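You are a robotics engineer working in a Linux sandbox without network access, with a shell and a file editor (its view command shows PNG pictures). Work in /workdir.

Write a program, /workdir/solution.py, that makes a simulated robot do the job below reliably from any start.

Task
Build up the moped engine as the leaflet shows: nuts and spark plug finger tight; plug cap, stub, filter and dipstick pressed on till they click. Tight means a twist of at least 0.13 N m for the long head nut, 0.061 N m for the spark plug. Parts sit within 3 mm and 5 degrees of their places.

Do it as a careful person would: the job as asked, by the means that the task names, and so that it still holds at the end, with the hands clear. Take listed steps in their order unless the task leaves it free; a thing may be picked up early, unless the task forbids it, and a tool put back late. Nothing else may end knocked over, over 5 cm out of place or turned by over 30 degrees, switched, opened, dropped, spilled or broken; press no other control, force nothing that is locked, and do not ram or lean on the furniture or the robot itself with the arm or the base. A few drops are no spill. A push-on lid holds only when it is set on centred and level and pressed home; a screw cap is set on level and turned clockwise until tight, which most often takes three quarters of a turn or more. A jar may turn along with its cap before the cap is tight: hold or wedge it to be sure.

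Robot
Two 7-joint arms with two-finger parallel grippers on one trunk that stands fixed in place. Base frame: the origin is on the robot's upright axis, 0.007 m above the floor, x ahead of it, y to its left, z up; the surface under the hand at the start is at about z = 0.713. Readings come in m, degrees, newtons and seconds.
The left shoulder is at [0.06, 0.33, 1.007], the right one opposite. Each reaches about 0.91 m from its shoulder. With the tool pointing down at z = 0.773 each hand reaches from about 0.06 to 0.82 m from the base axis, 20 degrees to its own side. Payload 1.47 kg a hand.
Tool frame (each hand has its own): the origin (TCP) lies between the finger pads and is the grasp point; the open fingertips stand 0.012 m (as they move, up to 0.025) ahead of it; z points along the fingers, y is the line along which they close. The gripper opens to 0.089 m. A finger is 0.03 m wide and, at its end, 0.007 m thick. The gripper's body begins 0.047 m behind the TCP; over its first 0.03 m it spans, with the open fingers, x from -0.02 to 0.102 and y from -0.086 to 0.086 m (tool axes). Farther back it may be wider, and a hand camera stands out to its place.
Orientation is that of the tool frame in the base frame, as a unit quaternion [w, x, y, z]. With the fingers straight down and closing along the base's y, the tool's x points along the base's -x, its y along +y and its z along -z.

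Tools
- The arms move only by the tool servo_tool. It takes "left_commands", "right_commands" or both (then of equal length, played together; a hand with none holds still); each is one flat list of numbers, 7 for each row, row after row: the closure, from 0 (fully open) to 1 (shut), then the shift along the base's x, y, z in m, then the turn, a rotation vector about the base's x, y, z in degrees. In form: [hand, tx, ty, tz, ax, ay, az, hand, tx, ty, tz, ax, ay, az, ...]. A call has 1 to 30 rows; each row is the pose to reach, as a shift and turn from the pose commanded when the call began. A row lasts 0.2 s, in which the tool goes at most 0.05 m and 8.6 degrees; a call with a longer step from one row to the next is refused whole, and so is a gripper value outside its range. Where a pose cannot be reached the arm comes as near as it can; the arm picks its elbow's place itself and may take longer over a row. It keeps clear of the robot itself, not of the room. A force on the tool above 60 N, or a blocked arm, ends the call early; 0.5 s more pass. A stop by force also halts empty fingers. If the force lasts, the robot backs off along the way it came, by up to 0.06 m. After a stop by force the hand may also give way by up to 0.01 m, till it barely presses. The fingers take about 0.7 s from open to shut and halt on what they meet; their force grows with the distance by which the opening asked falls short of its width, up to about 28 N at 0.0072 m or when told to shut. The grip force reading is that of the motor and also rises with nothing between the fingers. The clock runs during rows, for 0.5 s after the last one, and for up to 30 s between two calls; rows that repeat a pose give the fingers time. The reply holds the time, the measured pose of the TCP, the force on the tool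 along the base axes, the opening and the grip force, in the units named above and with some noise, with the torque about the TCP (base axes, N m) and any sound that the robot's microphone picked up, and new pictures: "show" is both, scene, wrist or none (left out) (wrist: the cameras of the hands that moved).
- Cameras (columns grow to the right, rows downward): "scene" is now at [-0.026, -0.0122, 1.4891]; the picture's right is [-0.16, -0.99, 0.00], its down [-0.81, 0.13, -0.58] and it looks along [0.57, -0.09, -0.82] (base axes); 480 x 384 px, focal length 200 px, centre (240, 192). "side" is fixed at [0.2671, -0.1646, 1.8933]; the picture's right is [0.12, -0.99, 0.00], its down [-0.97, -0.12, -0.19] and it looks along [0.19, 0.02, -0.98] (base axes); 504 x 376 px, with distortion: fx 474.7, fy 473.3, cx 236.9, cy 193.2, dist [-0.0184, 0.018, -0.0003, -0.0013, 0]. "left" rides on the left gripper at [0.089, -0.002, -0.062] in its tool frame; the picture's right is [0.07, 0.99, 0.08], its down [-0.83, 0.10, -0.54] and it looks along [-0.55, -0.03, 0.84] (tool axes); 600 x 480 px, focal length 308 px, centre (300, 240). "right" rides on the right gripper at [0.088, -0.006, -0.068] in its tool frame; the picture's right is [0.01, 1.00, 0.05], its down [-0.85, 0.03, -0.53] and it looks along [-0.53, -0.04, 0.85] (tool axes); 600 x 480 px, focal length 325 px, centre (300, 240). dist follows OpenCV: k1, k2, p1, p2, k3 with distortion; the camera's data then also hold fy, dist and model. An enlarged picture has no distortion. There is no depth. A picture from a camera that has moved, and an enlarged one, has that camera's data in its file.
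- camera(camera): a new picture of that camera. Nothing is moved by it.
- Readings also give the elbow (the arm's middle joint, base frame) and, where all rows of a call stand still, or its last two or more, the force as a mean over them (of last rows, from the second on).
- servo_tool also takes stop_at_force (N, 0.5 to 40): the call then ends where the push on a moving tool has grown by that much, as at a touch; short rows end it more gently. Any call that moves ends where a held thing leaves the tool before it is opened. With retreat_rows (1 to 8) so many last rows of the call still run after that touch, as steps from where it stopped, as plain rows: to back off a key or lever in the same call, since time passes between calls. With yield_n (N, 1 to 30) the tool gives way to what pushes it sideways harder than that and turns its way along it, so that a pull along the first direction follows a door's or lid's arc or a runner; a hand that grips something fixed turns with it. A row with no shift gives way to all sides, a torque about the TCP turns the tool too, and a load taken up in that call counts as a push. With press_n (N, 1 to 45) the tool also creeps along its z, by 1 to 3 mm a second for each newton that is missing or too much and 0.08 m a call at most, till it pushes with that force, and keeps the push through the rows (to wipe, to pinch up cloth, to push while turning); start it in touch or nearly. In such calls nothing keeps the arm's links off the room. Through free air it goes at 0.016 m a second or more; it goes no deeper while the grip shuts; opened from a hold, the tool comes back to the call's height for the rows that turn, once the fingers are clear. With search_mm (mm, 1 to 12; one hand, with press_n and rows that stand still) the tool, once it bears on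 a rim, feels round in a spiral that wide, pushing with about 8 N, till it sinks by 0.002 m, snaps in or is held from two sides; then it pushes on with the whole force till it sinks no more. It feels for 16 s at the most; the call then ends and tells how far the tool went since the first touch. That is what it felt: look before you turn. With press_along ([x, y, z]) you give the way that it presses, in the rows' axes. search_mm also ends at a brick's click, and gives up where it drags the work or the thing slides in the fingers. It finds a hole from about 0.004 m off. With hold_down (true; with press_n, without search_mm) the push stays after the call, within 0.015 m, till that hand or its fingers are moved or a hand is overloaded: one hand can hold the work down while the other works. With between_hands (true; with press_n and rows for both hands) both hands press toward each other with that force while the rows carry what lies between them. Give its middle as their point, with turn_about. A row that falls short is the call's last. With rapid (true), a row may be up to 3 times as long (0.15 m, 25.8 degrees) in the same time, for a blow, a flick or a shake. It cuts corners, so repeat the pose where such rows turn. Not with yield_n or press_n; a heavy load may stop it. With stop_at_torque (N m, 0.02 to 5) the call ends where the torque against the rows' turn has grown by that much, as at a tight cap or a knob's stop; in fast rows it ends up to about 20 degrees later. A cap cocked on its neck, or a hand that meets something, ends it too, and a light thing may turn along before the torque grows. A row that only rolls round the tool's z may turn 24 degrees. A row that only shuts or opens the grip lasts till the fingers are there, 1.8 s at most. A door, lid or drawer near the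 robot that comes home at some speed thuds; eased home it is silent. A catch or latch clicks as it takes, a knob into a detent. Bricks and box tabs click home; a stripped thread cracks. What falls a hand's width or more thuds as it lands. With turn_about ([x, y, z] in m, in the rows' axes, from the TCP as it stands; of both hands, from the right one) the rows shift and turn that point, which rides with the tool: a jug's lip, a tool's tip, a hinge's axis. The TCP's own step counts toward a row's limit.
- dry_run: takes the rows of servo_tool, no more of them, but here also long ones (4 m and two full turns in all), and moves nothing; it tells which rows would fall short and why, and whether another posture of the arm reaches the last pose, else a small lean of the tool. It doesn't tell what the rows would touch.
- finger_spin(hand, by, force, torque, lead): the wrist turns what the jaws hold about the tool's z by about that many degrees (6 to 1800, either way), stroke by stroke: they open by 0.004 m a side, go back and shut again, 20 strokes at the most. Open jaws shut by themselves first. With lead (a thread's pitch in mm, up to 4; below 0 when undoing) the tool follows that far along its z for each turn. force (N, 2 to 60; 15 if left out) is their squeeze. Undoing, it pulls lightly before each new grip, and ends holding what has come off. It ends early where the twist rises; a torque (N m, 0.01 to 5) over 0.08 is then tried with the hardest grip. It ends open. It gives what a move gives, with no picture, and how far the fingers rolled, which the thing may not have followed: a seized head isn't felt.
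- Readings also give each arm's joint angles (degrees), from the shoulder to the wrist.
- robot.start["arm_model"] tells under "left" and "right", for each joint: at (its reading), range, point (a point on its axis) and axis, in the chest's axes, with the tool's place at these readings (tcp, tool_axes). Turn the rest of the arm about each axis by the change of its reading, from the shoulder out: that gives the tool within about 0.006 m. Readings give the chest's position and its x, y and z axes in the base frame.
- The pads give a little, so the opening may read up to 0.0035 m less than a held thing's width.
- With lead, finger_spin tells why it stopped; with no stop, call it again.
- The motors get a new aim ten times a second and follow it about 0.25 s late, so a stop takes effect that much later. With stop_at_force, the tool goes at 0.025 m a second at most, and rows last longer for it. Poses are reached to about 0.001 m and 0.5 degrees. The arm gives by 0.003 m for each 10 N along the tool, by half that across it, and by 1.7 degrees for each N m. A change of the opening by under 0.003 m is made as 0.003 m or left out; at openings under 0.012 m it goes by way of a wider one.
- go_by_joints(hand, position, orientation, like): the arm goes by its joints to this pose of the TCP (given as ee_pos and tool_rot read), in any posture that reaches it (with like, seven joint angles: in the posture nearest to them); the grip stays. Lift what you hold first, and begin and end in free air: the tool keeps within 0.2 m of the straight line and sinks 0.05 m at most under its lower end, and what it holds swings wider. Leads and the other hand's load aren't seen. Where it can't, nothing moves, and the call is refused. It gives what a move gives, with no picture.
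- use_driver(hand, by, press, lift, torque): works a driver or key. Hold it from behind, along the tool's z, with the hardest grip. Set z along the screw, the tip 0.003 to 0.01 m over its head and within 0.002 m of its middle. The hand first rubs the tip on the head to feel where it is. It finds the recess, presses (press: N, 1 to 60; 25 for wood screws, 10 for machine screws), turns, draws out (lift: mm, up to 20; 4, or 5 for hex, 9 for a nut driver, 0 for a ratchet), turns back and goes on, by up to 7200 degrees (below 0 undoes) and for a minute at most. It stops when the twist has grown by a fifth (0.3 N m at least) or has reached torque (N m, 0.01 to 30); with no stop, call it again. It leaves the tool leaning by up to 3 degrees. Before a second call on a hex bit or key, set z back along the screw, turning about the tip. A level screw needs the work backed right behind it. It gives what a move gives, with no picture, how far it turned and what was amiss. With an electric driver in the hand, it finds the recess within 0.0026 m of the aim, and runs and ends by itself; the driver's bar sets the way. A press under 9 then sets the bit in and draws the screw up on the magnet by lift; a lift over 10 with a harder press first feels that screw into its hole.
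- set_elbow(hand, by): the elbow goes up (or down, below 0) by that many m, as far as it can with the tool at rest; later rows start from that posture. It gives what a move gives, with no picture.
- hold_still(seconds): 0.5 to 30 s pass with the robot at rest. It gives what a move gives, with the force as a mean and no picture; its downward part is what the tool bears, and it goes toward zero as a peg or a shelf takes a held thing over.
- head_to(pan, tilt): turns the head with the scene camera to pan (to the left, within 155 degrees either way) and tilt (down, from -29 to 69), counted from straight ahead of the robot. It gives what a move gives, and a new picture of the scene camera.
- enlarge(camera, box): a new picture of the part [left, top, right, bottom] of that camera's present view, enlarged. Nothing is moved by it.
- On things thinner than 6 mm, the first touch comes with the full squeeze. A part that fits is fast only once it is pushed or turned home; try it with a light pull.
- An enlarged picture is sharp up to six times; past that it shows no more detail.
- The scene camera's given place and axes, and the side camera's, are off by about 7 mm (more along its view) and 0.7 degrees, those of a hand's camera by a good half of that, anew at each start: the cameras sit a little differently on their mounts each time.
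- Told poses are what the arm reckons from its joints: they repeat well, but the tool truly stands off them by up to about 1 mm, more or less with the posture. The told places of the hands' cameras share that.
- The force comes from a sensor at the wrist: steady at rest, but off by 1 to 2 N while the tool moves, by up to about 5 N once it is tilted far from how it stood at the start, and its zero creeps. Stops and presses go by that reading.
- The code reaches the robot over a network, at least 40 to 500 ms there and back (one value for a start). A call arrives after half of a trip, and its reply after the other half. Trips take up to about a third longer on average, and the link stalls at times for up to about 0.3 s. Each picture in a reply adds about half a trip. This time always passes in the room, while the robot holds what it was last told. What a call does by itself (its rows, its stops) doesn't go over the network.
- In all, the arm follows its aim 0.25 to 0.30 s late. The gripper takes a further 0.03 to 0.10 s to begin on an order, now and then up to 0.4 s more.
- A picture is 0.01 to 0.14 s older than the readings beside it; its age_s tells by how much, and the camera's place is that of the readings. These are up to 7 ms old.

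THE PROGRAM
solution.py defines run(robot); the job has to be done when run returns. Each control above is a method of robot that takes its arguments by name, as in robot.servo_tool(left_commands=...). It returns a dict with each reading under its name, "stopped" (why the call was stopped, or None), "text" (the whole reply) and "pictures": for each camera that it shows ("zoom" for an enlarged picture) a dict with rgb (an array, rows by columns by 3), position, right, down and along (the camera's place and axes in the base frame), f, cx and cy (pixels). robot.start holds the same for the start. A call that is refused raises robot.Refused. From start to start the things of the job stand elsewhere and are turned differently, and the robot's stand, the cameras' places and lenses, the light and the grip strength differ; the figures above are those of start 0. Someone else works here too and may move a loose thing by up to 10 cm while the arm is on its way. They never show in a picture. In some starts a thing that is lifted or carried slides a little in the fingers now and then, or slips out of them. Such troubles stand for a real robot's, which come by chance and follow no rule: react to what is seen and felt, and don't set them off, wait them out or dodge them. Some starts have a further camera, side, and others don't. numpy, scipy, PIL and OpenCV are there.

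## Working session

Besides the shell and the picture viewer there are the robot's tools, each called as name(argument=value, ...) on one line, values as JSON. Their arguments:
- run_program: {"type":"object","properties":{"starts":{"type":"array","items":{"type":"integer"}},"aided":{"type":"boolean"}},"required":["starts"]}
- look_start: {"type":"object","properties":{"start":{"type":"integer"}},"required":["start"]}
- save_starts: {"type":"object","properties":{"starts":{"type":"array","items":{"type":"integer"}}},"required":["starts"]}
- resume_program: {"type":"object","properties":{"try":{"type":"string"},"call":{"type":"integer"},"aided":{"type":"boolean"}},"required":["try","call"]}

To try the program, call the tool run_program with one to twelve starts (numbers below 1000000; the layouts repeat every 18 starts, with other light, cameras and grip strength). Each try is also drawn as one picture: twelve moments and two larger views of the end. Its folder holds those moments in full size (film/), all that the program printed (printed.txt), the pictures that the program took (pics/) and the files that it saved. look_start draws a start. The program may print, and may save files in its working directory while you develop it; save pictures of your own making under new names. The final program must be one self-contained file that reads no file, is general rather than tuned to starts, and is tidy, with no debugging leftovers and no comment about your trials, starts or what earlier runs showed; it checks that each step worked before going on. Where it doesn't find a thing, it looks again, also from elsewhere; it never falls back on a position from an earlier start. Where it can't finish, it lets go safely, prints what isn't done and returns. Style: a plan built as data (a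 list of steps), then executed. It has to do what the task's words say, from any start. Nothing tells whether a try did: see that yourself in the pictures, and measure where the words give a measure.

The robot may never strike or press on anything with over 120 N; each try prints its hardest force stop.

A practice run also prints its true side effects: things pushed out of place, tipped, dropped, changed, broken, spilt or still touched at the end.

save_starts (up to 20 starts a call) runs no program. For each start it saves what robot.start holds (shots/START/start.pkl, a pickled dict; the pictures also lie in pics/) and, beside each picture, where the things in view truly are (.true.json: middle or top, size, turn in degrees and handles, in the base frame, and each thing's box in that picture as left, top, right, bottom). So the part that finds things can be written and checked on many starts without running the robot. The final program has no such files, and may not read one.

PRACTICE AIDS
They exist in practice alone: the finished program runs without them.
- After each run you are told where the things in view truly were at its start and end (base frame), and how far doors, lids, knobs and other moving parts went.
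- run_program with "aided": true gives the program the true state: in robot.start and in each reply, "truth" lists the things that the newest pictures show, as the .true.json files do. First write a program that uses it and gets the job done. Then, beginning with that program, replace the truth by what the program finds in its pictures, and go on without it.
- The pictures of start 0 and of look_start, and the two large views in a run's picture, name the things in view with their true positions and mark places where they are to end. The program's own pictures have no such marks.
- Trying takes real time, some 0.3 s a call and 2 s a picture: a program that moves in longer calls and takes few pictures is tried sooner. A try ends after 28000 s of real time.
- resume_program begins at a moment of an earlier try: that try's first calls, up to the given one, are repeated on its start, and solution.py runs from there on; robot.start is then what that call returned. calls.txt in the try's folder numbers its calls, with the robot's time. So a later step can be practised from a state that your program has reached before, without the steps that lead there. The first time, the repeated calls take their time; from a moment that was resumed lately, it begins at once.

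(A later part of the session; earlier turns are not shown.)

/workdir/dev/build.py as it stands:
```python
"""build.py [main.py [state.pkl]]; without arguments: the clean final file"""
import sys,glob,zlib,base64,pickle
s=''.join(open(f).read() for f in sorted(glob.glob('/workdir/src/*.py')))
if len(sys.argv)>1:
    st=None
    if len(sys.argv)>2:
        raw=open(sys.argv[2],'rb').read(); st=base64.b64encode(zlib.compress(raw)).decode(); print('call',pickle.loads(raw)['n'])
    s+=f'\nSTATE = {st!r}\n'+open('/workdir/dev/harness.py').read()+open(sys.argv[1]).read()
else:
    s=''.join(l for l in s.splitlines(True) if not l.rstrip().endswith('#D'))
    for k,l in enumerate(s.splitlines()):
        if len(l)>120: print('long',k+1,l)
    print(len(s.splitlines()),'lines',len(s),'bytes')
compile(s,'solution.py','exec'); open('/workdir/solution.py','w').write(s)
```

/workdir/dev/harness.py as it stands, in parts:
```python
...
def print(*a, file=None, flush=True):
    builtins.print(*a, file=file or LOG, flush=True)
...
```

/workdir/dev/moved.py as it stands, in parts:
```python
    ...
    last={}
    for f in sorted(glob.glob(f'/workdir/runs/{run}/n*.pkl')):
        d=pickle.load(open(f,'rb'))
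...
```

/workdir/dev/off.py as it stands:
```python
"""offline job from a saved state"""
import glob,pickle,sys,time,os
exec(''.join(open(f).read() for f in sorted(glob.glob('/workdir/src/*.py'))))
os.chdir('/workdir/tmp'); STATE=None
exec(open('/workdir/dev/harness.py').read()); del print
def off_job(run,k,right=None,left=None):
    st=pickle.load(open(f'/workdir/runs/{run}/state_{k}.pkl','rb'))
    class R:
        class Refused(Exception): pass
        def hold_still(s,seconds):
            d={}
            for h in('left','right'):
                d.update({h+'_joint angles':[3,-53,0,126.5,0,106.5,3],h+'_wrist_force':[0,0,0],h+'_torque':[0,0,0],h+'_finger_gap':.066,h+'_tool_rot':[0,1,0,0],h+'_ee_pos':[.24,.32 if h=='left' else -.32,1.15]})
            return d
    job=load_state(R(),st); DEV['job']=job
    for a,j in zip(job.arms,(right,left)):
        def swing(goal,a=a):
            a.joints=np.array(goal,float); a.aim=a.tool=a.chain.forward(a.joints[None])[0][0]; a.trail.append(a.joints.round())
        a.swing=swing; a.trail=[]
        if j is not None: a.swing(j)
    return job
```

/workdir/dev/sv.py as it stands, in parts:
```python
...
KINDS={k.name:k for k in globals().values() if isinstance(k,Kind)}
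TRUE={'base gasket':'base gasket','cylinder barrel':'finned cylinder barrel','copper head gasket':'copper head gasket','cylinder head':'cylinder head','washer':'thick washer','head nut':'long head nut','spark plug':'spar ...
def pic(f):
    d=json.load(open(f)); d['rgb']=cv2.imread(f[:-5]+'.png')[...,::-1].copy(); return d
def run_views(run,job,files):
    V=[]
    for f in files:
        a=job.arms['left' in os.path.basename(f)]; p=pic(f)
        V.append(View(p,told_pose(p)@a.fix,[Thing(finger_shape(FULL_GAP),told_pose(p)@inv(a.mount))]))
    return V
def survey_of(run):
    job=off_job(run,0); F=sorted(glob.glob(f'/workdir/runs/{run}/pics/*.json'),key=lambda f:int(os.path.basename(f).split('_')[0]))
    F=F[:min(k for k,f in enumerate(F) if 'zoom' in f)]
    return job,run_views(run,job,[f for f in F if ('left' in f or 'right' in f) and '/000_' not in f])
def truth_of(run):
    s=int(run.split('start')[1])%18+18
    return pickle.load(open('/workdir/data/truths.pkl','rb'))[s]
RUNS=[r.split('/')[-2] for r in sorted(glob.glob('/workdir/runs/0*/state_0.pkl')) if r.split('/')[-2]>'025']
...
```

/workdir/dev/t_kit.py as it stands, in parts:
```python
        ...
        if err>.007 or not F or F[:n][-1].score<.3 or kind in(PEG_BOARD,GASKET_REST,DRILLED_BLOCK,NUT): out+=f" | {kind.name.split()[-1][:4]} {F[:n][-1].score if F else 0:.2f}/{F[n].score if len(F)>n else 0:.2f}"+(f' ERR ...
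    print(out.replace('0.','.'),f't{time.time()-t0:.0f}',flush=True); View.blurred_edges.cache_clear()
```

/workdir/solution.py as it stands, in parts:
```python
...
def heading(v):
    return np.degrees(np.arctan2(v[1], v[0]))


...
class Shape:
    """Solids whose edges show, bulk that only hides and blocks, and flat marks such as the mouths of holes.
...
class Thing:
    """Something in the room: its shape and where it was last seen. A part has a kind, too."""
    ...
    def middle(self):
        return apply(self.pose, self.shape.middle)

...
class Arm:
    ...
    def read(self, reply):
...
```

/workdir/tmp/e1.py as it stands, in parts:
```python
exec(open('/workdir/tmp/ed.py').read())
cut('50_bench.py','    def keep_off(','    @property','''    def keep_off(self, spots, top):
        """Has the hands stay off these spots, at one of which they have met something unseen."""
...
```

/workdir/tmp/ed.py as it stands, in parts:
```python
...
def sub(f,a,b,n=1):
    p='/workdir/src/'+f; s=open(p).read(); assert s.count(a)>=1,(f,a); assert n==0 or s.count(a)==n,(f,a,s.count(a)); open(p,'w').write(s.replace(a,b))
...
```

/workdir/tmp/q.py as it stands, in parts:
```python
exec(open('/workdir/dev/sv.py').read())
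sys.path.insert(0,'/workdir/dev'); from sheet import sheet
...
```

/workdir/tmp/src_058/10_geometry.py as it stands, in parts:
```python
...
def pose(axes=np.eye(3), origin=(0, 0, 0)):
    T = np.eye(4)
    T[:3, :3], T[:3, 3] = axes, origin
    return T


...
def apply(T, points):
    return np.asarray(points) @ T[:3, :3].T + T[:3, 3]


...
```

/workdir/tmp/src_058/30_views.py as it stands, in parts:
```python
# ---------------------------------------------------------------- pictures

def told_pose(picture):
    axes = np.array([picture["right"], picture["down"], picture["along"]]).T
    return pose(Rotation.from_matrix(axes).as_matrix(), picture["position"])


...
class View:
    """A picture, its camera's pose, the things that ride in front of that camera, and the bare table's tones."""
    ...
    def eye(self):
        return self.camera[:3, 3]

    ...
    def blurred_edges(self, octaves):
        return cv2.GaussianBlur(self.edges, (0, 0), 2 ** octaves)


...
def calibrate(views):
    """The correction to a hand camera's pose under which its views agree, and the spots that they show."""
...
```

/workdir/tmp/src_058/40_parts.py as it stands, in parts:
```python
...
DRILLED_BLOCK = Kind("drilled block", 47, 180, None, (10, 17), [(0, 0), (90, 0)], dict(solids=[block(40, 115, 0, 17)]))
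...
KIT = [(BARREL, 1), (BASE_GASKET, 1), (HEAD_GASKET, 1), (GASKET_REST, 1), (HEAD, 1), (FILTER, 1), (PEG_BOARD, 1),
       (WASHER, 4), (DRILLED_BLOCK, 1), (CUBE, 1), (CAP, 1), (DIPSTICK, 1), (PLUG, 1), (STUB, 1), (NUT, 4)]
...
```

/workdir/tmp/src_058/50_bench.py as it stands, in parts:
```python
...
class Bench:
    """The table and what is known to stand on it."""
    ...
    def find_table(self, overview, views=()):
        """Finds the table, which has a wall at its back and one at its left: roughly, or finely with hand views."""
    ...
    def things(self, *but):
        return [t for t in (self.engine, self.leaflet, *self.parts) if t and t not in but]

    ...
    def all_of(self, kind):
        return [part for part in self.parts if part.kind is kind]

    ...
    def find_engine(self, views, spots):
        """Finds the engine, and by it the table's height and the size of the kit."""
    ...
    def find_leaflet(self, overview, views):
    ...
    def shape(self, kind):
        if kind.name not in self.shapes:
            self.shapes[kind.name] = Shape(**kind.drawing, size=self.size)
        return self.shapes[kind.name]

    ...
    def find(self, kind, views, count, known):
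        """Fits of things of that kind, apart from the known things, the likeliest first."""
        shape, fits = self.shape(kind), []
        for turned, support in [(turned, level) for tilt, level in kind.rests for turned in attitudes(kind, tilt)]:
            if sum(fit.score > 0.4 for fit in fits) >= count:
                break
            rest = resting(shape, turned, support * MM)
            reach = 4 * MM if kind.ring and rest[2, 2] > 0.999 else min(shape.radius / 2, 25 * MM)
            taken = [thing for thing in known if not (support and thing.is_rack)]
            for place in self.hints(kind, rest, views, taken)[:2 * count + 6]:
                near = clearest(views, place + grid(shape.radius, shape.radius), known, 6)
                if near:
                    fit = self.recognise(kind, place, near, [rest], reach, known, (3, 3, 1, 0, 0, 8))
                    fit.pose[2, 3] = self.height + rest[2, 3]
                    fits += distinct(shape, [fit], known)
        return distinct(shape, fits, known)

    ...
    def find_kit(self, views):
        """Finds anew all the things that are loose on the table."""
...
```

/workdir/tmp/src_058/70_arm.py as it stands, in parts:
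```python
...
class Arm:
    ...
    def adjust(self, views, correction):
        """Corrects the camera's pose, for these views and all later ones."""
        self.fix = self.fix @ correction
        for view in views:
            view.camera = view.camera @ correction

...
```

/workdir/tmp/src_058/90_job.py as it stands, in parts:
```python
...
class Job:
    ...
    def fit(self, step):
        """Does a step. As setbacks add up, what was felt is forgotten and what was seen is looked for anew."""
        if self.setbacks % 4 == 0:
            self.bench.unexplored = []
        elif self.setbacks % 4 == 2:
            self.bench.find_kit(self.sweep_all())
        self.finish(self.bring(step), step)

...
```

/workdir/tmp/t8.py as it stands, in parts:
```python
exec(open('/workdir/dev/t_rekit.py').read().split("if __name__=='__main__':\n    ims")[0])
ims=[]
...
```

```bash
cd /workdir && cmp solution.py tmp/clean_058.py && diff -r src tmp/src_058 && echo same; cat > tmp/t5.py <<'E'
exec(open('/workdir/dev/sv.py').read())
TR=pickle.load(open('/workdir/data/truths.pkl','rb'))
print(sorted({t['name'] for s in range(18,36) for t in TR[s]}))
by={}
for run in RUNS:
    st=pickle.load(open(f'/workdir/runs/{run}/state_0.pkl','rb'))
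    by.setdefault(int(run.split('start')[1])%18,[]).append((run,st))
for L in sorted(by):
    print('layout',L)
    for run,st in by[L]:
        out=f'  {run:13s}'
        for nm in ('drilled block','wooden cube','peg board','gasket rest'):
            P=[T for n,s,T in st['parts'] if n==nm]
            if not P: out+=' | none'; continue
            t=Thing(Shape(**KINDS[nm].drawing,size=st['size']),P[0])
            out+=f" | {t.middle[0]:.3f} {t.middle[1]:6.3f} {heading(P[0][:,1])%KINDS[nm].period:3.0f} {'S' if t.tilt>45 else ' '}"
        print(out.replace('0.','.'))
E
OMP_NUM_THREADS=1 python tmp/t5.py
```

```text
same
['air filter', 'base gasket', 'copper head gasket', 'cylinder head', 'dipstick block', 'drilled wooden block', 'finned cylinder barrel', 'gasket rest', 'intake stub', 'leaflet', 'long head nut', 'oil dipstick', 'spark plug', 'spark plug cap', 'thick washer', 'washer peg board']
layout 0
  027_start36   | .476 -.373  76   | .636 -.493  43   | .358 -.425  93   | .369  .166  81  
  029_start54   | .475 -.374  76   | .635 -.494  43   | .360 -.423  91   | .370  .164  81  
  035_start72   | .476 -.373  76   | .636 -.493  43   | .357 -.425  93   | .370  .166  81  
  049_start18   | .477 -.374  76   | .636 -.493  43   | .358 -.426  93   | .371  .165  81  
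  054_start126  | .475 -.375  76   | .634 -.495  42   | .356 -.427  93   | .370  .164  81  
layout 1
  027_start37   | .377 -.263 113   | .452 -.356  58   | .276 -.277  94   | .307  .131  90  
  029_start55   | .285 -.311  97 S | .452 -.356  58   | .392 -.283 113   | .307  .132  90  
  035_start73   | .378 -.263 114   | .452 -.356  58   | .276 -.277  94   | .307  .132  90  
  042_start109  | .378 -.264 113   | .452 -.357  57   | .276 -.277  94   | .307  .132  90  
  050_start19   | .377 -.264 114   | .452 -.357  57   | .276 -.277  94   | .305  .132  90  
  051_start19   | .377 -.264 113   | .452 -.357  58   | .276 -.277  94   | .306  .132  90  
  052_start19   | .377 -.264 114   | .452 -.357  58   | .276 -.277  94   | .305  .131  90  
  054_start127  | .378 -.263 113   | .453 -.357  58   | .276 -.277  94   | .307  .132  90  
layout 2
  026_start38   | .416 -.131  42   | .509 -.262  16   | .294 -.182  81   | .334  .304  76  
  038_start92   | .416 -.130  42   | .508 -.260  16   | .292 -.182  82   | .333  .305  75  
  049_start20   | .416 -.131  42   | .508 -.262  16   | .293 -.183  81   | .333  .303  76  
  054_start128  | .417 -.130  42   | .509 -.262  16   | .293 -.182  81   | .333  .305  76  
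  056_start20   | .416 -.131  42   | .508 -.262  16   | .293 -.182  82   | .333  .303  75  
  057_start200  | .416 -.131  42   | .508 -.262  16   | .292 -.183  81   | .333  .305  75  
layout 3
  025_start21   | .421 -.047  87   | .575 -.209   6   | .307  .409  99   | .300  .404 103  
  027_start39   | .421 -.047  87   | .576 -.209   6   | .362 -.179  97   | .298  .405 103  
  029_start57   | .420 -.047  87   | .575 -.209   6   | .361 -.178  96   | .299  .405 103  
  035_start75   | .421 -.048  87   | .576 -.210   6   | .362 -.179  96   | .299  .405 103  
  042_start111  | .421 -.048  87   | .575 -.210   6   | .361 -.179  96   | .298  .404 103  
  050_start21   | .421 -.047  86   | .575 -.209   6   | .361 -.178  96   | .299  .404 103  
  051_start21   | .421 -.047  87   | .575 -.209   6   | .361 -.178  96   | .299  .404 103  
  054_start129  | .421 -.048  87   | .575 -.209   6   | .361 -.178  96   | .299  .404 103  
layout 4
  027_start40   | .611 -.225 104   | .729 -.271  56   | .432  .252  78   | .452 -.103  89  
  029_start58   | .610 -.224 104   | .728 -.271  57   | .432  .253  79   | .451 -.103  89  
  035_start76   | .611 -.225 104   | .729 -.272  56   | .432  .252  78   | .452 -.103  89  
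  049_start22   | .611 -.223 104   | .729 -.270  56   | .432  .253  79   | .451 -.102  90  
  054_start130  | .612 -.225 103   | .730 -.272  56   | .431  .253  78   | .452 -.103  90  
  056_start22   | .611 -.223 104   | .729 -.270  56   | .432  .253  78   | .452 -.102  89  
  057_start202  | .611 -.224 104   | .729 -.271  57   | .432  .253  78   | .452 -.103  89  
layout 5
  027_start41   | .482 -.101  97   | .618 -.226  86   | .378 -.180  89   | .339  .351 106  
  029_start59   | .481 -.101  97   | .618 -.225  86   | .378 -.179  89   | .339  .351 106  
  032_start59   | .481 -.101  97   | .618 -.225  86   | .378 -.179  89   | .339  .352 106  
  035_start77   | .481 -.102  97   | .617 -.227  86   | .377 -.181  88   | .338  .351 106  
  050_start23   | .481 -.100  97   | .617 -.225  86   | .377 -.179  89   | .338  .352 107  
  051_start23   | .481 -.100  97   | .617 -.225  86   | .377 -.179  89   | .338  .352 107  
layout 6
  025_start24   | .507 -.134  33   | .562 -.247  66   | .327 -.088  77   | .398  .363 102  
  038_start96   | .507 -.134  33   | .562 -.247  65   | .326 -.089  77   | .398  .363 102  
  049_start24   | .507 -.134  33   | .562 -.247  66   | .325 -.088  77   | .397  .363 102  
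  053_start24   | .507 -.134  33   | .562 -.247  66   | .325 -.088  77   | .398  .363 102  
layout 7
  025_start25   | .567 -.326  91 S | .655 -.426   1   | .457 -.239  90   | .472  .175  93  
  038_start97   | .578 -.325  92   | .654 -.426   1   | .456 -.239  90   | .471  .175  93  
  050_start25   | .527 -.147  91   | .655 -.426   1   | .457 -.240  90   | .472  .175  93  
  057_start205  | .566 -.324  91 S | .654 -.425   1   | .456 -.239  90   | .471  .176  93  
layout 8
  026_start44   | .489 -.194  56   | .646 -.268  49   | .418  .306  84   | .412  .306  92  
  038_start98   | .490 -.194  56   | .647 -.269  49   | .422 -.169  62   | .412  .306  92  
  050_start26   | .489 -.193  56   | .646 -.267  49   | .422 -.167  62   | .412  .306  92  
  053_start26   | .489 -.193  56   | .646 -.267  49   | .422 -.167  63   | .412  .306  92  
layout 9
  027_start45   | .567 -.262 111 S | .642 -.431  20   | .553  .306  62   | .479 -.271 104  
  029_start63   | .568 -.262 111 S | .643 -.431  20   | .554  .305  62   | .480 -.271 104  
  035_start81   | .568 -.262 111 S | .643 -.432  20   | .554  .304  61   | .481 -.271 104  
  042_start117  | .568 -.263 111 S | .643 -.432  20   | .554  .304  62   | .481 -.272 104  
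  049_start27   | .568 -.262 111 S | .643 -.431  19   | .553  .305  62   | .480 -.271 104  
  051_start27   | .568 -.262 111 S | .643 -.431  19   | .553  .305  62   | .481 -.271 104  
  053_start27   | .568 -.262 111 S | .643 -.431  19   | .553  .305  62   | .480 -.271 104  
layout 10
  027_start46   | .649 -.308 131 S | .700 -.398  12   | .478 -.264  92   | .429  .217 104  
  029_start64   | .653 -.300 127   | .701 -.396  11   | .477 -.263  93   | .429  .216 103  
  032_start64   | .649 -.306 131 S | .701 -.396  11   | .479 -.262  92   | .429  .216 103  
  035_start82   | .657 -.300 131   | .702 -.397  12   | .479 -.262  92   | .430  .217 104  
  050_start28   | .658 -.300 131   | .703 -.397   7   | .480 -.261  92   | .430  .215 103  
layout 11
  025_start29   | .515 -.228  96   | .610 -.322   6   | .346 -.286  87   | .327  .213 104  
  038_start101  | .516 -.228  96   | .610 -.322   6   | .345 -.286  87   | .327  .212 104  
  049_start29   | .515 -.228  96   | .609 -.322   6   | .345 -.287  87   | .327  .213 104  
  056_start29   | .515 -.228  96   | .610 -.322   6   | .345 -.287  87   | .327  .213 104  
  057_start209  | .516 -.230  95   | .609 -.323   5   | .346 -.288  87   | .328  .212 104  
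layout 12
  027_start48   | .442 -.218  84   | .516 -.329  84   | .277 -.124  96   | .380  .304 101  
  029_start66   | .442 -.219  84   | .516 -.330  84   | .278 -.125  95   | .381  .303 101  
  035_start84   | .444 -.219  84   | .517 -.331  83   | .278 -.124  96   | .381  .303 101  
layout 13
  025_start31   | .524 -.284 110   | .722 -.306  78   | .375  .170  84   | .367  .169  85  
  027_start49   | .524 -.281 110   | .722 -.303  78   | .432 -.223  93   | .367  .170  85  
  029_start67   | .523 -.283 110   | .721 -.304  78   | .431 -.224  93   | .367  .169  85  
  038_start103  | .524 -.283 110   | .721 -.305  78   | .432 -.224  93   | .369  .170  85  
  054_start121  | .523 -.284 110   | .721 -.306  78   | .431 -.224  93   | .366  .169  85  
  056_start31   | .524 -.284 110   | .722 -.305  78   | .431 -.225  94   | .367  .170  85  
  057_start211  | .524 -.282 110   | .722 -.304  78   | .432 -.223  94   | .367  .170  85  
layout 14
  038_start104  | .572 -.236  92   | .662 -.332  32   | .386 -.267  78   | .455  .206  76  
  051_start32   | .574 -.237  92   | .663 -.332  32   | .387 -.268  78   | .456  .206  76  
  053_start32   | .573 -.237  92   | .663 -.332  32   | .387 -.267  78   | .455  .205  76  
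  054_start122  | .575 -.238  92   | .664 -.333  32   | .387 -.267  78   | .455  .206  76  
layout 15
  038_start105  | .481 -.355  85   | .576 -.427  70   | .353 -.333  74   | .362  .188  97  
  054_start123  | .480 -.354  85   | .574 -.427  71   | .352 -.333  74   | .361  .189  97  
  056_start33   | .481 -.355  85   | .576 -.427  71   | .352 -.334  74   | .361  .187  97  
  057_start213  | .481 -.354  85   | .575 -.427  71   | .352 -.333  74   | .361  .188  97  
layout 16
  025_start34   | .543 -.316 127   | .582 -.420  35   | .464  .239 115   | .387 -.313  82  
  038_start106  | .544 -.314 127   | .584 -.418  35   | .464  .240 115   | .388 -.312  82  
  056_start124  | .543 -.315 127   | .583 -.419  34   | .465  .241 116   | .387 -.313  82  
layout 17
  035_start89   | .529  .163  80   | .501 -.387  60   | .333 -.389  98   | .310  .114  96  
  051_start35   | .528  .161  80   | .501 -.388  60   | .333 -.390  97   | .310  .113  96  
  053_start35   | .528  .161  79   | .501 -.388  60   | .333 -.390  97   | .310  .113  96  
  054_start125  | .528  .161  79   | .502 -.387  60   | .333 -.389  97   | .309  .113  96  
```

```bash
cd /workdir && cat > dev/t_block.py <<'E'
exec(open('/workdir/dev/sv.py').read())
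for run in sys.argv[1:]:
    job,V=survey_of(run); b=job.bench; order=[k for k,_ in KIT]; was=b.all_of(DRILLED_BLOCK)
    b.parts=[p for p in b.parts if [k.name for k in order].index(p.kind.name)<[k.name for k in order].index('drilled block')]
    out=f'{run:13s} L{int(run.split("start")[1])%18:2d}'; t0=time.time()
    for rest in DRILLED_BLOCK.rests:
        F=b.find(DRILLED_BLOCK._replace(rests=[rest]),V,1,b.things())
        out+=' ||'+''.join(f" {f.score:.2f} ({apply(f.pose,b.shape(DRILLED_BLOCK).middle)[0]:.3f} {apply(f.pose,b.shape(DRILLED_BLOCK).middle)[1]:.3f} {heading(f.pose[:,1])%180:.0f})" for f in F[:2])
    print(out.replace('0.','.'),f't{time.time()-t0:.0f}',flush=True); View.blurred_edges.cache_clear()
E
export OMP_NUM_THREADS=1
(python dev/t_block.py 025_start25 038_start97 050_start25 057_start205 027_start46 029_start64 032_start64 035_start82 050_start28 > tmp/o1.txt &
python dev/t_block.py 027_start45 029_start63 053_start27 029_start55 054_start127 054_start126 054_start128 054_start129 054_start130 > tmp/o2.txt; wait); cat tmp/o1.txt tmp/o2.txt
```

```text
025_start25   L 7 || .45 (.459 -.206 90) .31 (.578 -.325 91) || .78 (.567 -.326 91) .35 (.516 -.141 91) t11
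038_start97   L 7 || .42 (.578 -.325 92) .18 (.657 -.457 98) || .85 (.567 -.326 91) .06 (.652 -.466 99) t10
050_start25   L 7 || .51 (.527 -.147 91) .47 (.525 -.057 93) || .77 (.567 -.326 91) .35 (.516 -.141 91) t10
057_start205  L 7 || .38 (.578 -.324 91) .23 (.515 .020 47) || .79 (.566 -.324 91) .33 (.515 -.141 92) t8
027_start46   L10 || .39 (.657 -.301 130) || .80 (.649 -.308 131) t3
029_start64   L10 || .40 (.656 -.299 131) || .82 (.649 -.306 131) .15 (.380 .263 101) t5
032_start64   L10 || .40 (.656 -.299 131) || .81 (.649 -.306 131) .32 (.486 -.256 92) t7
035_start82   L10 || .44 (.657 -.300 131) .19 (.498 -.269 67) || .87 (.650 -.307 131) .15 (.527 -.288 133) t6
050_start28   L10 || .44 (.658 -.299 131) .10 (.697 -.361 101) || .83 (.651 -.306 131) .32 (.487 -.226 93) t5
027_start45   L 9 || .35 (.574 -.253 113) .19 (.646 -.461 99) || .78 (.567 -.262 111) .10 (.613 -.429 114) t7
029_start63   L 9 || .34 (.577 -.258 112) .16 (.654 -.468 105) || .84 (.568 -.262 111) .11 (.696 -.375 24) t8
053_start27   L 9 || .34 (.577 -.258 112) .13 (.657 -.460 113) || .78 (.568 -.262 111) .05 (.754 -.359 13) t6
029_start55   L 1 || .39 (.276 -.242 95) .25 (.400 -.315 113) || .33 (.282 -.241 95) .21 (.390 -.250 126) t10
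054_start127  L 1 || .86 (.378 -.263 113) .17 (.452 -.363 58) || .42 (.399 -.246 113) .22 (.188 -.494 91) t10
054_start126  L 0 || .81 (.475 -.375 76) .14 (.644 -.511 123) || .19 (.456 -.371 76) .16 (.279 -.282 88) t7
054_start128  L 2 || .88 (.417 -.130 42) .05 (.514 -.294 99) || .24 (.424 -.138 42) .19 (.253 .307 84) t9
054_start129  L 3 || .88 (.421 -.048 87) .62 (.309 .407 101) || .37 (.449 -.046 87) .32 (.233 -.188 92) t11
054_start130  L 4 || .85 (.612 -.225 103) .12 (.444 -.184 92) || .30 (.604 -.227 103) .06 (.416 -.177 99) t10
```

```bash
cd /workdir && cat > tmp/t6.py <<'E'
exec(open('/workdir/dev/sv.py').read())
for run in sys.argv[1:]:
    last=None; print(run)
    for f in sorted(glob.glob(f'/workdir/runs/{run}/n*.pkl')):
        d=pickle.load(open(f,'rb')); out=''
        for nm in ('drilled block','wooden cube','peg board','gasket rest'):
            P=[T for n,T in d['things'] if n==nm]
            if not P: out+=' | none'; continue
            t=Thing(Shape(**KINDS[nm].drawing,size=d['size']),P[0])
            out+=f" | {t.middle[0]:.3f} {t.middle[1]:6.3f} {heading(P[0][:,1])%KINDS[nm].period:3.0f} {'S' if t.tilt>45 else ' '}"
        if out!=last: print('  ',os.path.basename(f)[:-4],d['kind'],out.replace('0.','.'))
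        last=out
E
export OMP_NUM_THREADS=1; (python tmp/t6.py 057_start205 057_start200 057_start202 > tmp/o1.txt & python tmp/t6.py 057_start209 057_start211 057_start213 > tmp/o2.txt; wait); cat tmp/o1.txt tmp/o2.txt
```

```text
057_start205
   n0056_001_locate base gasket  | .566 -.324  91 S | .654 -.425   1   | .456 -.239  90   | .471  .176  93  
   n0382_067_locate head nut  | .566 -.324  91 S | .654 -.425   1   | .447 -.244  95   | .470  .176  93  
   n0552_091_locate head nut  | .566 -.324  91 S | .654 -.425   0   | .447 -.245  95   | .470  .176  93  
   n0850_147_locate intake stub  | .566 -.322  91 S | .654 -.425   1   | .447 -.244  95   | .470  .176  93  
   n1151_196_locate air filter  | .551 -.320  51   | .683 -.443  76   | .447 -.244  95   | .470  .176  93  
057_start200
   n0054_001_locate base gasket  | .416 -.131  42   | .508 -.262  16   | .292 -.183  81   | .333  .305  75  
   n0420_076_locate head nut  | .417 -.131  42   | .508 -.262  16   | .293 -.183  82   | .334  .309  78  
   n0558_096_locate head nut  | .417 -.131  42   | .508 -.262  16   | .293 -.183  81   | .334  .309  78  
   n0701_117_locate spark plug  | .427 -.140  61   | .509 -.262  16   | .292 -.183  81   | .334  .309  78  
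   n0835_140_locate plug cap  | .428 -.140  61   | .509 -.262  16   | .292 -.183  81   | .333  .305  78  
   n0989_167_locate intake stub  | .428 -.140  61   | .509 -.262  16   | .293 -.183  81   | .335  .309  77  
057_start202
   n0054_001_locate base gasket  | .611 -.224 104   | .729 -.271  57   | .432  .253  78   | .452 -.103  89  
   n0274_046_locate washer  | .611 -.224 104   | .729 -.271  56   | .431  .253  79   | .450 -.098  88  
   n0444_074_locate head nut  | .611 -.224 104   | .729 -.271  57   | .432  .253  79   | .451 -.104  90  
   n0599_098_locate head nut  | .611 -.224 104   | .729 -.271  56   | .432  .253  79   | .451 -.102  91  
   n0688_110_locate head nut  | .611 -.224 104   | .729 -.271  56   | .432  .253  79   | .450 -.103  91  
   n0933_151_locate intake stub  | .611 -.224 104   | .729 -.271  56   | .432  .253  79   | .451 -.098  90  
   n1345_168_locate air filter  | .611 -.224 104   | .729 -.271  56   | .432  .253  79   | .451 -.106  90  
057_start209
   n0053_001_locate base gasket  | .516 -.230  95   | .609 -.323   5   | .346 -.288  87   | .328  .212 104  
   n0420_074_locate head nut  | .515 -.230  95   | .610 -.324   5   | .346 -.288  88   | .328  .212 104  
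   n0542_093_locate head nut  | .515 -.230  95   | .609 -.324   5   | .345 -.288  87   | .328  .212 104  
   n0867_152_locate intake stub  | .515 -.229  96   | .624 -.307   9   | .345 -.287  88   | .328  .212 104  
057_start211
   n0055_001_locate base gasket  | .524 -.282 110   | .722 -.304  78   | .432 -.223  94   | .367  .170  85  
   n0254_042_locate washer  | .524 -.282 110   | .722 -.304  79   | .432 -.223  93   | .371  .172  85  
   n0369_059_locate washer  | .524 -.282 110   | .722 -.304  78   | .427 -.239  93   | .371  .176  85  
   n0484_076_locate head nut  | .524 -.282 110   | .722 -.304  78   | .434 -.250  95   | .371  .174  84  
   n0627_096_locate head nut  | .524 -.282 110   | .722 -.304  78   | .434 -.250  95   | .371  .176  84  
   n0753_114_hover head nut  | .524 -.282 110   | none | .434 -.250  95   | .371  .176  84  
   n1020_162_locate intake stub  | .524 -.282 110   | .745 -.319  71   | .434 -.250  95   | .371  .177  85  
057_start213
   n0055_001_locate base gasket  | .481 -.354  85   | .575 -.427  71   | .352 -.333  74   | .361  .188  97  
   n0391_069_locate washer  | .481 -.354  85   | .575 -.427  71   | .352 -.333  74   | .362  .192  90  
   n0573_090_locate head nut  | .481 -.354  85   | .575 -.427  70   | .352 -.334  74   | .362  .191  90  
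   n0737_113_locate head nut  | .481 -.354  85   | .575 -.427  71   | .352 -.333  74   | .362  .191  90  
   n1100_174_locate intake stub  | .481 -.354  85   | .575 -.427  71   | .352 -.333  74   | .362  .191  91  
```

```bash
cd /workdir && awk '/n0850_147/{p=1} p; /n1151_196/{exit}' runs/057_start205/log.txt | grep -v '^  \[.*\] F' | cut -c1-170 | head -120
```

```text
  n0850_147_locate 0.77 [0.  0.9 0. ] 
  n0853_148_again 0.85 [ 0.   1.2 -0.6] 
  lies 42.6 -0.8
  plan 0 (np.float64(1.35), 'right', 10, 53, array([-3.,  0., 23.]))
  aside 43 0 0.39 right 10
  n0856_149_hover 0.82 [-0.4 -1.3 -0.1] 
  gripped 35.4 [ 0.1 -0.6 -0.2]
  n0862_150_grip 0.89 [-0.1  0.3  0.4] [ 0.2  0.2 -0. ]
  n0866_151_grip 0.78 [-1.5  0.3  4.2] [ 0.5  2.5 -0. ]
  [867] row 16 (right hand): F
  n0872_152_locate 0.76 [0.7 0.2 0. ] 
  n0875_153_again 0.79 [ 0.6  0.1 -0.3] 
  lies 42.4 -0.2
  plan 0 (np.float64(0.43), 'right', 30, 12, array([-12.,  -0.,  20.]))
  n0878_154_hover 0.77 [ 0.3 -0.1 -0.1] 
  gripped 35.2 [0.  0.4 0.8]
  n0887_155_grip 0.66 [-0.6 -0.3  0.4] [-0.1  0.2 -0. ]
  n0888_156_engine 0.39 [ 0.5 -0.6 -1.2] 
  low 0.5 felt [0.2 0.1 1.6]
  n0892_157_grip 0.69 [-0.2 -0.2 -0. ] [-0.  -0.4 -0.1]
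  n0897_158_engine 0.84 [ 0.6 -0.3  0.2] 
  n0897_159_after 0.76 [ 0.1 -0.1  0.2] 0.3
  [899] row 8 (right hand): F
  touched [ 0.3 -0.   0.8] 0
   bore 10 [ 0.3  0.1 -0.1] [-2. -1.  9.]
   bore 15 [ 0.4  0.  -0.2] [-3. -2. 14.]
   bore 20 [ 0.3  0.  -0.2] [-3. -2. 19.]
   bore 26 [ 0.3  0.  -0.3] [-3. -2. 25.]
   bore 33 [ 0.3 -0.  -0.4] [-3. -2. 33.]
  [905] heard: snap
   bore 45 [-0.  -0.3 -1.6] [-4. -3. 44.]
   bore 3 [-4.7 -2.4 -1.4] [4. 2. 8.]
  n0908_160_engine 0.87 [ 0.6 -0.3  0.1] 
  n0908_161_after 0.72 [ 0.  -0.1 -1.1] 0.5
STEP 15 dipstick call 908 t 2080.2 real 2543
  n0912_162_locate 0.78 [ 0.4 -0.1  0. ] 
  plan 0 (np.float64(1.92), 'right', 10, 80, array([-3.,  0., 42.]))
  aside 90 0 0.48 right 10
  n0915_163_hover 0.72 [ 1.1 -0.8 -0.1] 
  gripped 21.0 [-0.  -0.   0.4]
  n0921_164_grip 0.70 [-0.2  0.3  0.3] [-0.   0.2  0.2]
  DROPPED 59 [ 0.685 -0.139  0.045]
Setback: dropped.
  n0925_165_locate 0.00 [-8.6  4.9  0. ] 
  n0928_166_again 0.31 [-6.5 14.3  3.8] 
  lies 85.3 4.2
  leads [(np.float64(0.63), array([ 0.65 , -0.074,  0.741])), (np.float64(0.35), array([ 0.668, -0.111,  0.78 ])), (np.float64(0.22), array([ 0.654, -0.12 ,  0.736]))]
  n0940_167_locate 0.76 [ 0.4 -0.7  0. ] 
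  n0943_168_again 0.75 [ 0.4 -0.7 -0.4] 
  lies 89.7 -0.4
  plan 0 (np.float64(1.37), 'right', 30, 60, array([-7., -0., 44.]))
  aside 90 0 0.45 right 20
  n0947_169_hover 0.69 [ 0.7 -1.2 -0. ] 
  gripped 21.0 [ 0.5 -0.3 -0.1]
  n0953_170_grip 0.69 [-0.3 -0.2 -0.3] [-0.1  0.  -0.3]
  [954] go_by_joints REFUSED it found no way there; nothing moved [  25.  -30.    0.  115.  -12.   37. -149.] [array([13., 52., -1., 70., 22., 66., 64.]), array([  3., -5
  n0957_171_grip 0.62 [ 0.7 -0.3  1.6] [-0.1  2.4 -0.3]
  [958] row 17 (right hand): F
  n0965_172_locate 0.72 [-0.1  0.7  0. ] 
  n0968_173_again 0.74 [-0.1  0.7 -0.4] 
  lies 89.1 -0.3
  plan 0 (np.float64(0.93), 'right', 54, 35, array([-9.,  0., 43.]))
  n0973_174_hover 0.73 [-0.2 -0.3 -0. ] 
  gripped 20.7 [ 0.2 -0.5 -0.3]
  [980] go_by_joints REFUSED it found no way there; nothing moved [  2.  22.   0. 103.  38.  68.  60.] [array([ 51., -30.,   0., 115.,   6., -15.,  43.]), array([  3., -5
  n0982_175_grip 0.71 [-4.  -0.1  1.3] [ 0.2 -3.5 -0. ]
  n0983_176_engine 0.60 [ 0.7 -0.2 -0.6] 
  low 3.5 felt [ 0.8 -0.7  4. ]
  n0987_177_grip 0.66 [ 0.1  0.1 -0.5] [ 0.1 -0.1 -0. ]
  n0992_178_engine 0.66 [ 1.1 -0.5 -0.1] 
  n0992_179_after 0.73 [-0. -0.  1.] 0.1
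  [994] row 8 (right hand): F
  touched [ 0.5 -0.2  0.5] 0
   bore 10 [ 0.3  0.3 -0.2] [-2.  0.  9.]
   bore 15 [ 0.4  0.4 -0.2] [-4. -1. 15.]
   bore 20 [ 0.2  0.3 -0.3] [-3.  0. 20.]
   bore 26 [ 0.2  0.3 -0.4] [-4.  1. 26.]
   bore 33 [ 0.3  0.4 -0.5] [-4.  0. 33.]
  [1000] heard: snap
   bore 45 [-0.3  0.1 -1.2] [-4.  1. 43.]
   bore 3 [-5.6 -0.7 -1. ] [4. 0. 8.]
  n1003_180_engine 0.66 [ 1.1 -0.7 -0. ] 
  n1003_181_after 0.75 [-0.2 -0.3  0.1] 0.5
STEP 16 air filter call 1003 t 2281.2 real 2720
  n1006_182_locate 0.89 [-0.1 -0.  -0. ] 
  plan 0 (np.float64(0.1), 'right', 10, 10, array([-0., -0., 36.]))
  n1009_183_hover 0.85 [-0.1 -0.9 -0.3] 
  gripped 43.3 [ 0.  -0.4 -0.2]
  DROPPED 133 [ 0.619 -0.381  0.13 ]
Setback: dropped.
  n1020_184_locate 0.03 [-7.5 -6.3  0. ] 
  n1023_185_again 0.07 [-16.   -5.1   8.8] 
  lies 88.7 10.2
  leads [(np.float64(0.35), array([ 0.554, -0.275,  0.752])), (np.float64(0.34), array([ 0.314, -0.138,  0.752])), (np.float64(0.29), array([ 0.554, -0.363,  0.752]))]
  n1035_186_locate 0.32 [-6.9  3.6  0. ] 
  n1038_187_again 0.27 [ 5.  -5.8 -3.4] 
  lies 88.6 -3.6
  n1041_188_locate 0.22 [-0.4  8.1  0. ] 
  n1044_189_again 0.17 [-11.6   0.    0.4] 
  lies 89.3 0.3
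  n1047_190_locate 0.28 [-7.8  3.1  0. ] 
  n1050_191_again 0.22 [-4.1 -5.4 -2.2] 
  lies 91.1 -2.6
  leads [(np.float64(0.29), array([ 0.557, -0.303,  0.752])), (np.float64(0.28), array([ 0.684, -0.406,  0.752])), (np.float64(0.2), array([ 0.778, -0.681,  0.752]))]
  n1089_192_locate 0.33 [7.2 5.  0. ] 
  n1092_193_again 0.31 [-9.5  1.5 -1.7] 
  lies 87.4 -2.0
  n1095_194_locate 0.31 [ 6.6 -4.6  0. ] 
  n1098_195_again 0.26 [  6.9 -13.2   0.7] 
  lies 87.7 0.3
Setback: no air filter is to be seen.
  POSTURE [21.988, -0.704, 0.0, 115.136, -8.88, 28.219, 13.249] [9.2, -0.8, 12.9, 115.2, -8.9, 28.1, 13.5]
  leads [(np.float64(0.26), array([0.465, 0.202, 0.752])), (np.float64(0.22), array([0.607, 0.051, 0.752])), (np.float64(0.22), array([0.5  , 0.07 , 0.752]))]
  n1151_196_locate 0.41 [-5.3 -2.9  0. ] 
```

```bash
cd /workdir && cat tmp/ed.py && python - <<'E'
exec(open('/workdir/tmp/ed.py').read())
sub('50_bench.py',"""            if sum(fit.score > 0.4 for fit in fits) >= count:
""","""            if sum(fit.score > (0.4 if kind.ring else 0.7) for fit in fits) >= count:
""")
E
cat > dev/t_clean.py <<'E'
"""survey of a clean run, from its pictures"""
exec(open('/workdir/dev/sv.py').read())
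def clean_survey(run):
    job=off_job('054_start121',0); b=job.bench=Bench()
    F=sorted(glob.glob(f'/workdir/runs/{run}/pics/*.json'),key=lambda f:int(os.path.basename(f).split('_')[0]))
    F=[f for f in F[:min(k for k,f in enumerate(F) if 'zoom' in f)] if '/000_' not in f]
    p=pic([f for f in F if 'scene' in f][1]); ov=View(p,told_pose(p)); b.find_table(ov); V=[]; spots=[]
    st=pickle.load(open(f'/workdir/shots/{run.split("start")[1]}/start.pkl','rb'))
    for a in job.arms:
        a.bench=b; w,x,y,z=st[a.name+'_tool_rot']; T=pose(Rotation.from_quat([x,y,z,w]).as_matrix(),st[a.name+'_ee_pos'])
        a.mounts=[inv(T)@told_pose(st['pictures'][a.name])]*20; a.fix=np.eye(4)
        own=run_views(run,job,[f for f in F if a.name in os.path.basename(f)]); c,s=calibrate(own); a.adjust(own,c); spots+=list(s); V+=own
    b.find_engine(V,np.array(spots)); b.find_leaflet(ov,V); b.find_table(ov,V); b.find_kit(V)
    return job,V
if __name__=='__main__':
    for run in sys.argv[1:]:
        job,V=clean_survey(run); b=job.bench
        for p in b.parts: print(p.kind.name,p.middle.round(3),round(p.tilt))
        k=[p for p in b.parts if KIT.index((p.kind,dict((a.name,n) for a,n in KIT)[p.kind.name]))<8] if 0 else b.parts[:11]
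        for rest in DRILLED_BLOCK.rests:
            print(rest,[(round(f.score,2),apply(f.pose,b.shape(DRILLED_BLOCK).middle).round(3)) for f in b.find(DRILLED_BLOCK._replace(rests=[rest]),V,1,[b.engine,b.leaflet]+k)[:2]])
E
```

```text
import re
def sub(f,a,b,n=1):
    p='/workdir/src/'+f; s=open(p).read(); assert s.count(a)>=1,(f,a); assert n==0 or s.count(a)==n,(f,a,s.count(a)); open(p,'w').write(s.replace(a,b))
def cut(f,a,b,new):
    p='/workdir/src/'+f; s=open(p).read(); i=s.index(a); j=s.index(b,i) if b else len(s); open(p,'w').write(s[:i]+new+s[j:])
```

save_starts(starts=[133])

```text
shots/133: start.pkl, pics/000_scene.true.json, pics/000_right.true.json, pics/000_left.true.json, pics/000_side.true.json
```

```bash
cd /workdir && grep -n "0.4 if kind.ring" src/50_bench.py && OMP_NUM_THREADS=1 timeout 500 python dev/t_clean.py 058_start133
```

```text
310:            if sum(fit.score > (0.4 if kind.ring else 0.7) for fit in fits) >= count:
cylinder barrel [0.689 0.031 0.764] 0
base gasket [0.468 0.23  0.746] 0
copper head gasket [0.475 0.121 0.746] 0
gasket rest [0.472 0.175 0.738] 0
cylinder head [0.697 0.196 0.746] 0
air filter [ 0.585 -0.526  0.754] 0
peg board [ 0.456 -0.239  0.738] 0
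washer [ 0.456 -0.215  0.748] 0
washer [ 0.456 -0.262  0.748] 0
washer [ 0.456 -0.168  0.748] 0
washer [ 0.456 -0.309  0.748] 0
drilled block [ 0.566 -0.324  0.75 ] 90
wooden cube [ 0.654 -0.424  0.748] 0
plug cap [ 0.483 -0.     0.74 ] 90
dipstick [ 0.662 -0.076  0.741] 90
spark plug [ 0.644 -0.274  0.739] 95
intake stub [ 0.432 -0.532  0.745] 0
head nut [ 0.444 -0.102  0.737] 90
head nut [ 0.741 -0.344  0.737] 90
head nut [ 0.495 -0.108  0.742] 90
head nut [ 0.399 -0.073  0.737] 90
(0, 0) [(np.float64(0.52), array([ 0.527, -0.146,  0.739])), (np.float64(0.35), array([ 0.521, -0.062,  0.739]))]
(90, 0) [(np.float64(0.74), array([ 0.566, -0.324,  0.75 ])), (np.float64(0.3), array([ 0.515, -0.139,  0.75 ]))]
```

```bash
cd /workdir && python dev/build.py && cp solution.py tmp/clean_059.py && rm -rf tmp/src_059 && cp -r src tmp/src_059 && diff tmp/clean_058.py solution.py; grep -c '#D' solution.py; awk 'length>120' solution.py | wc -l; free -m | head -2
```

```text
2097 lines 109203 bytes
914c914
<             if sum(fit.score > 0.4 for fit in fits) >= count:
---
>             if sum(fit.score > (0.4 if kind.ring else 0.7) for fit in fits) >= count:
0
0
               total        used        free      shared  buff/cache   available
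Mem:            3984         393        3572          13         261        3590
```

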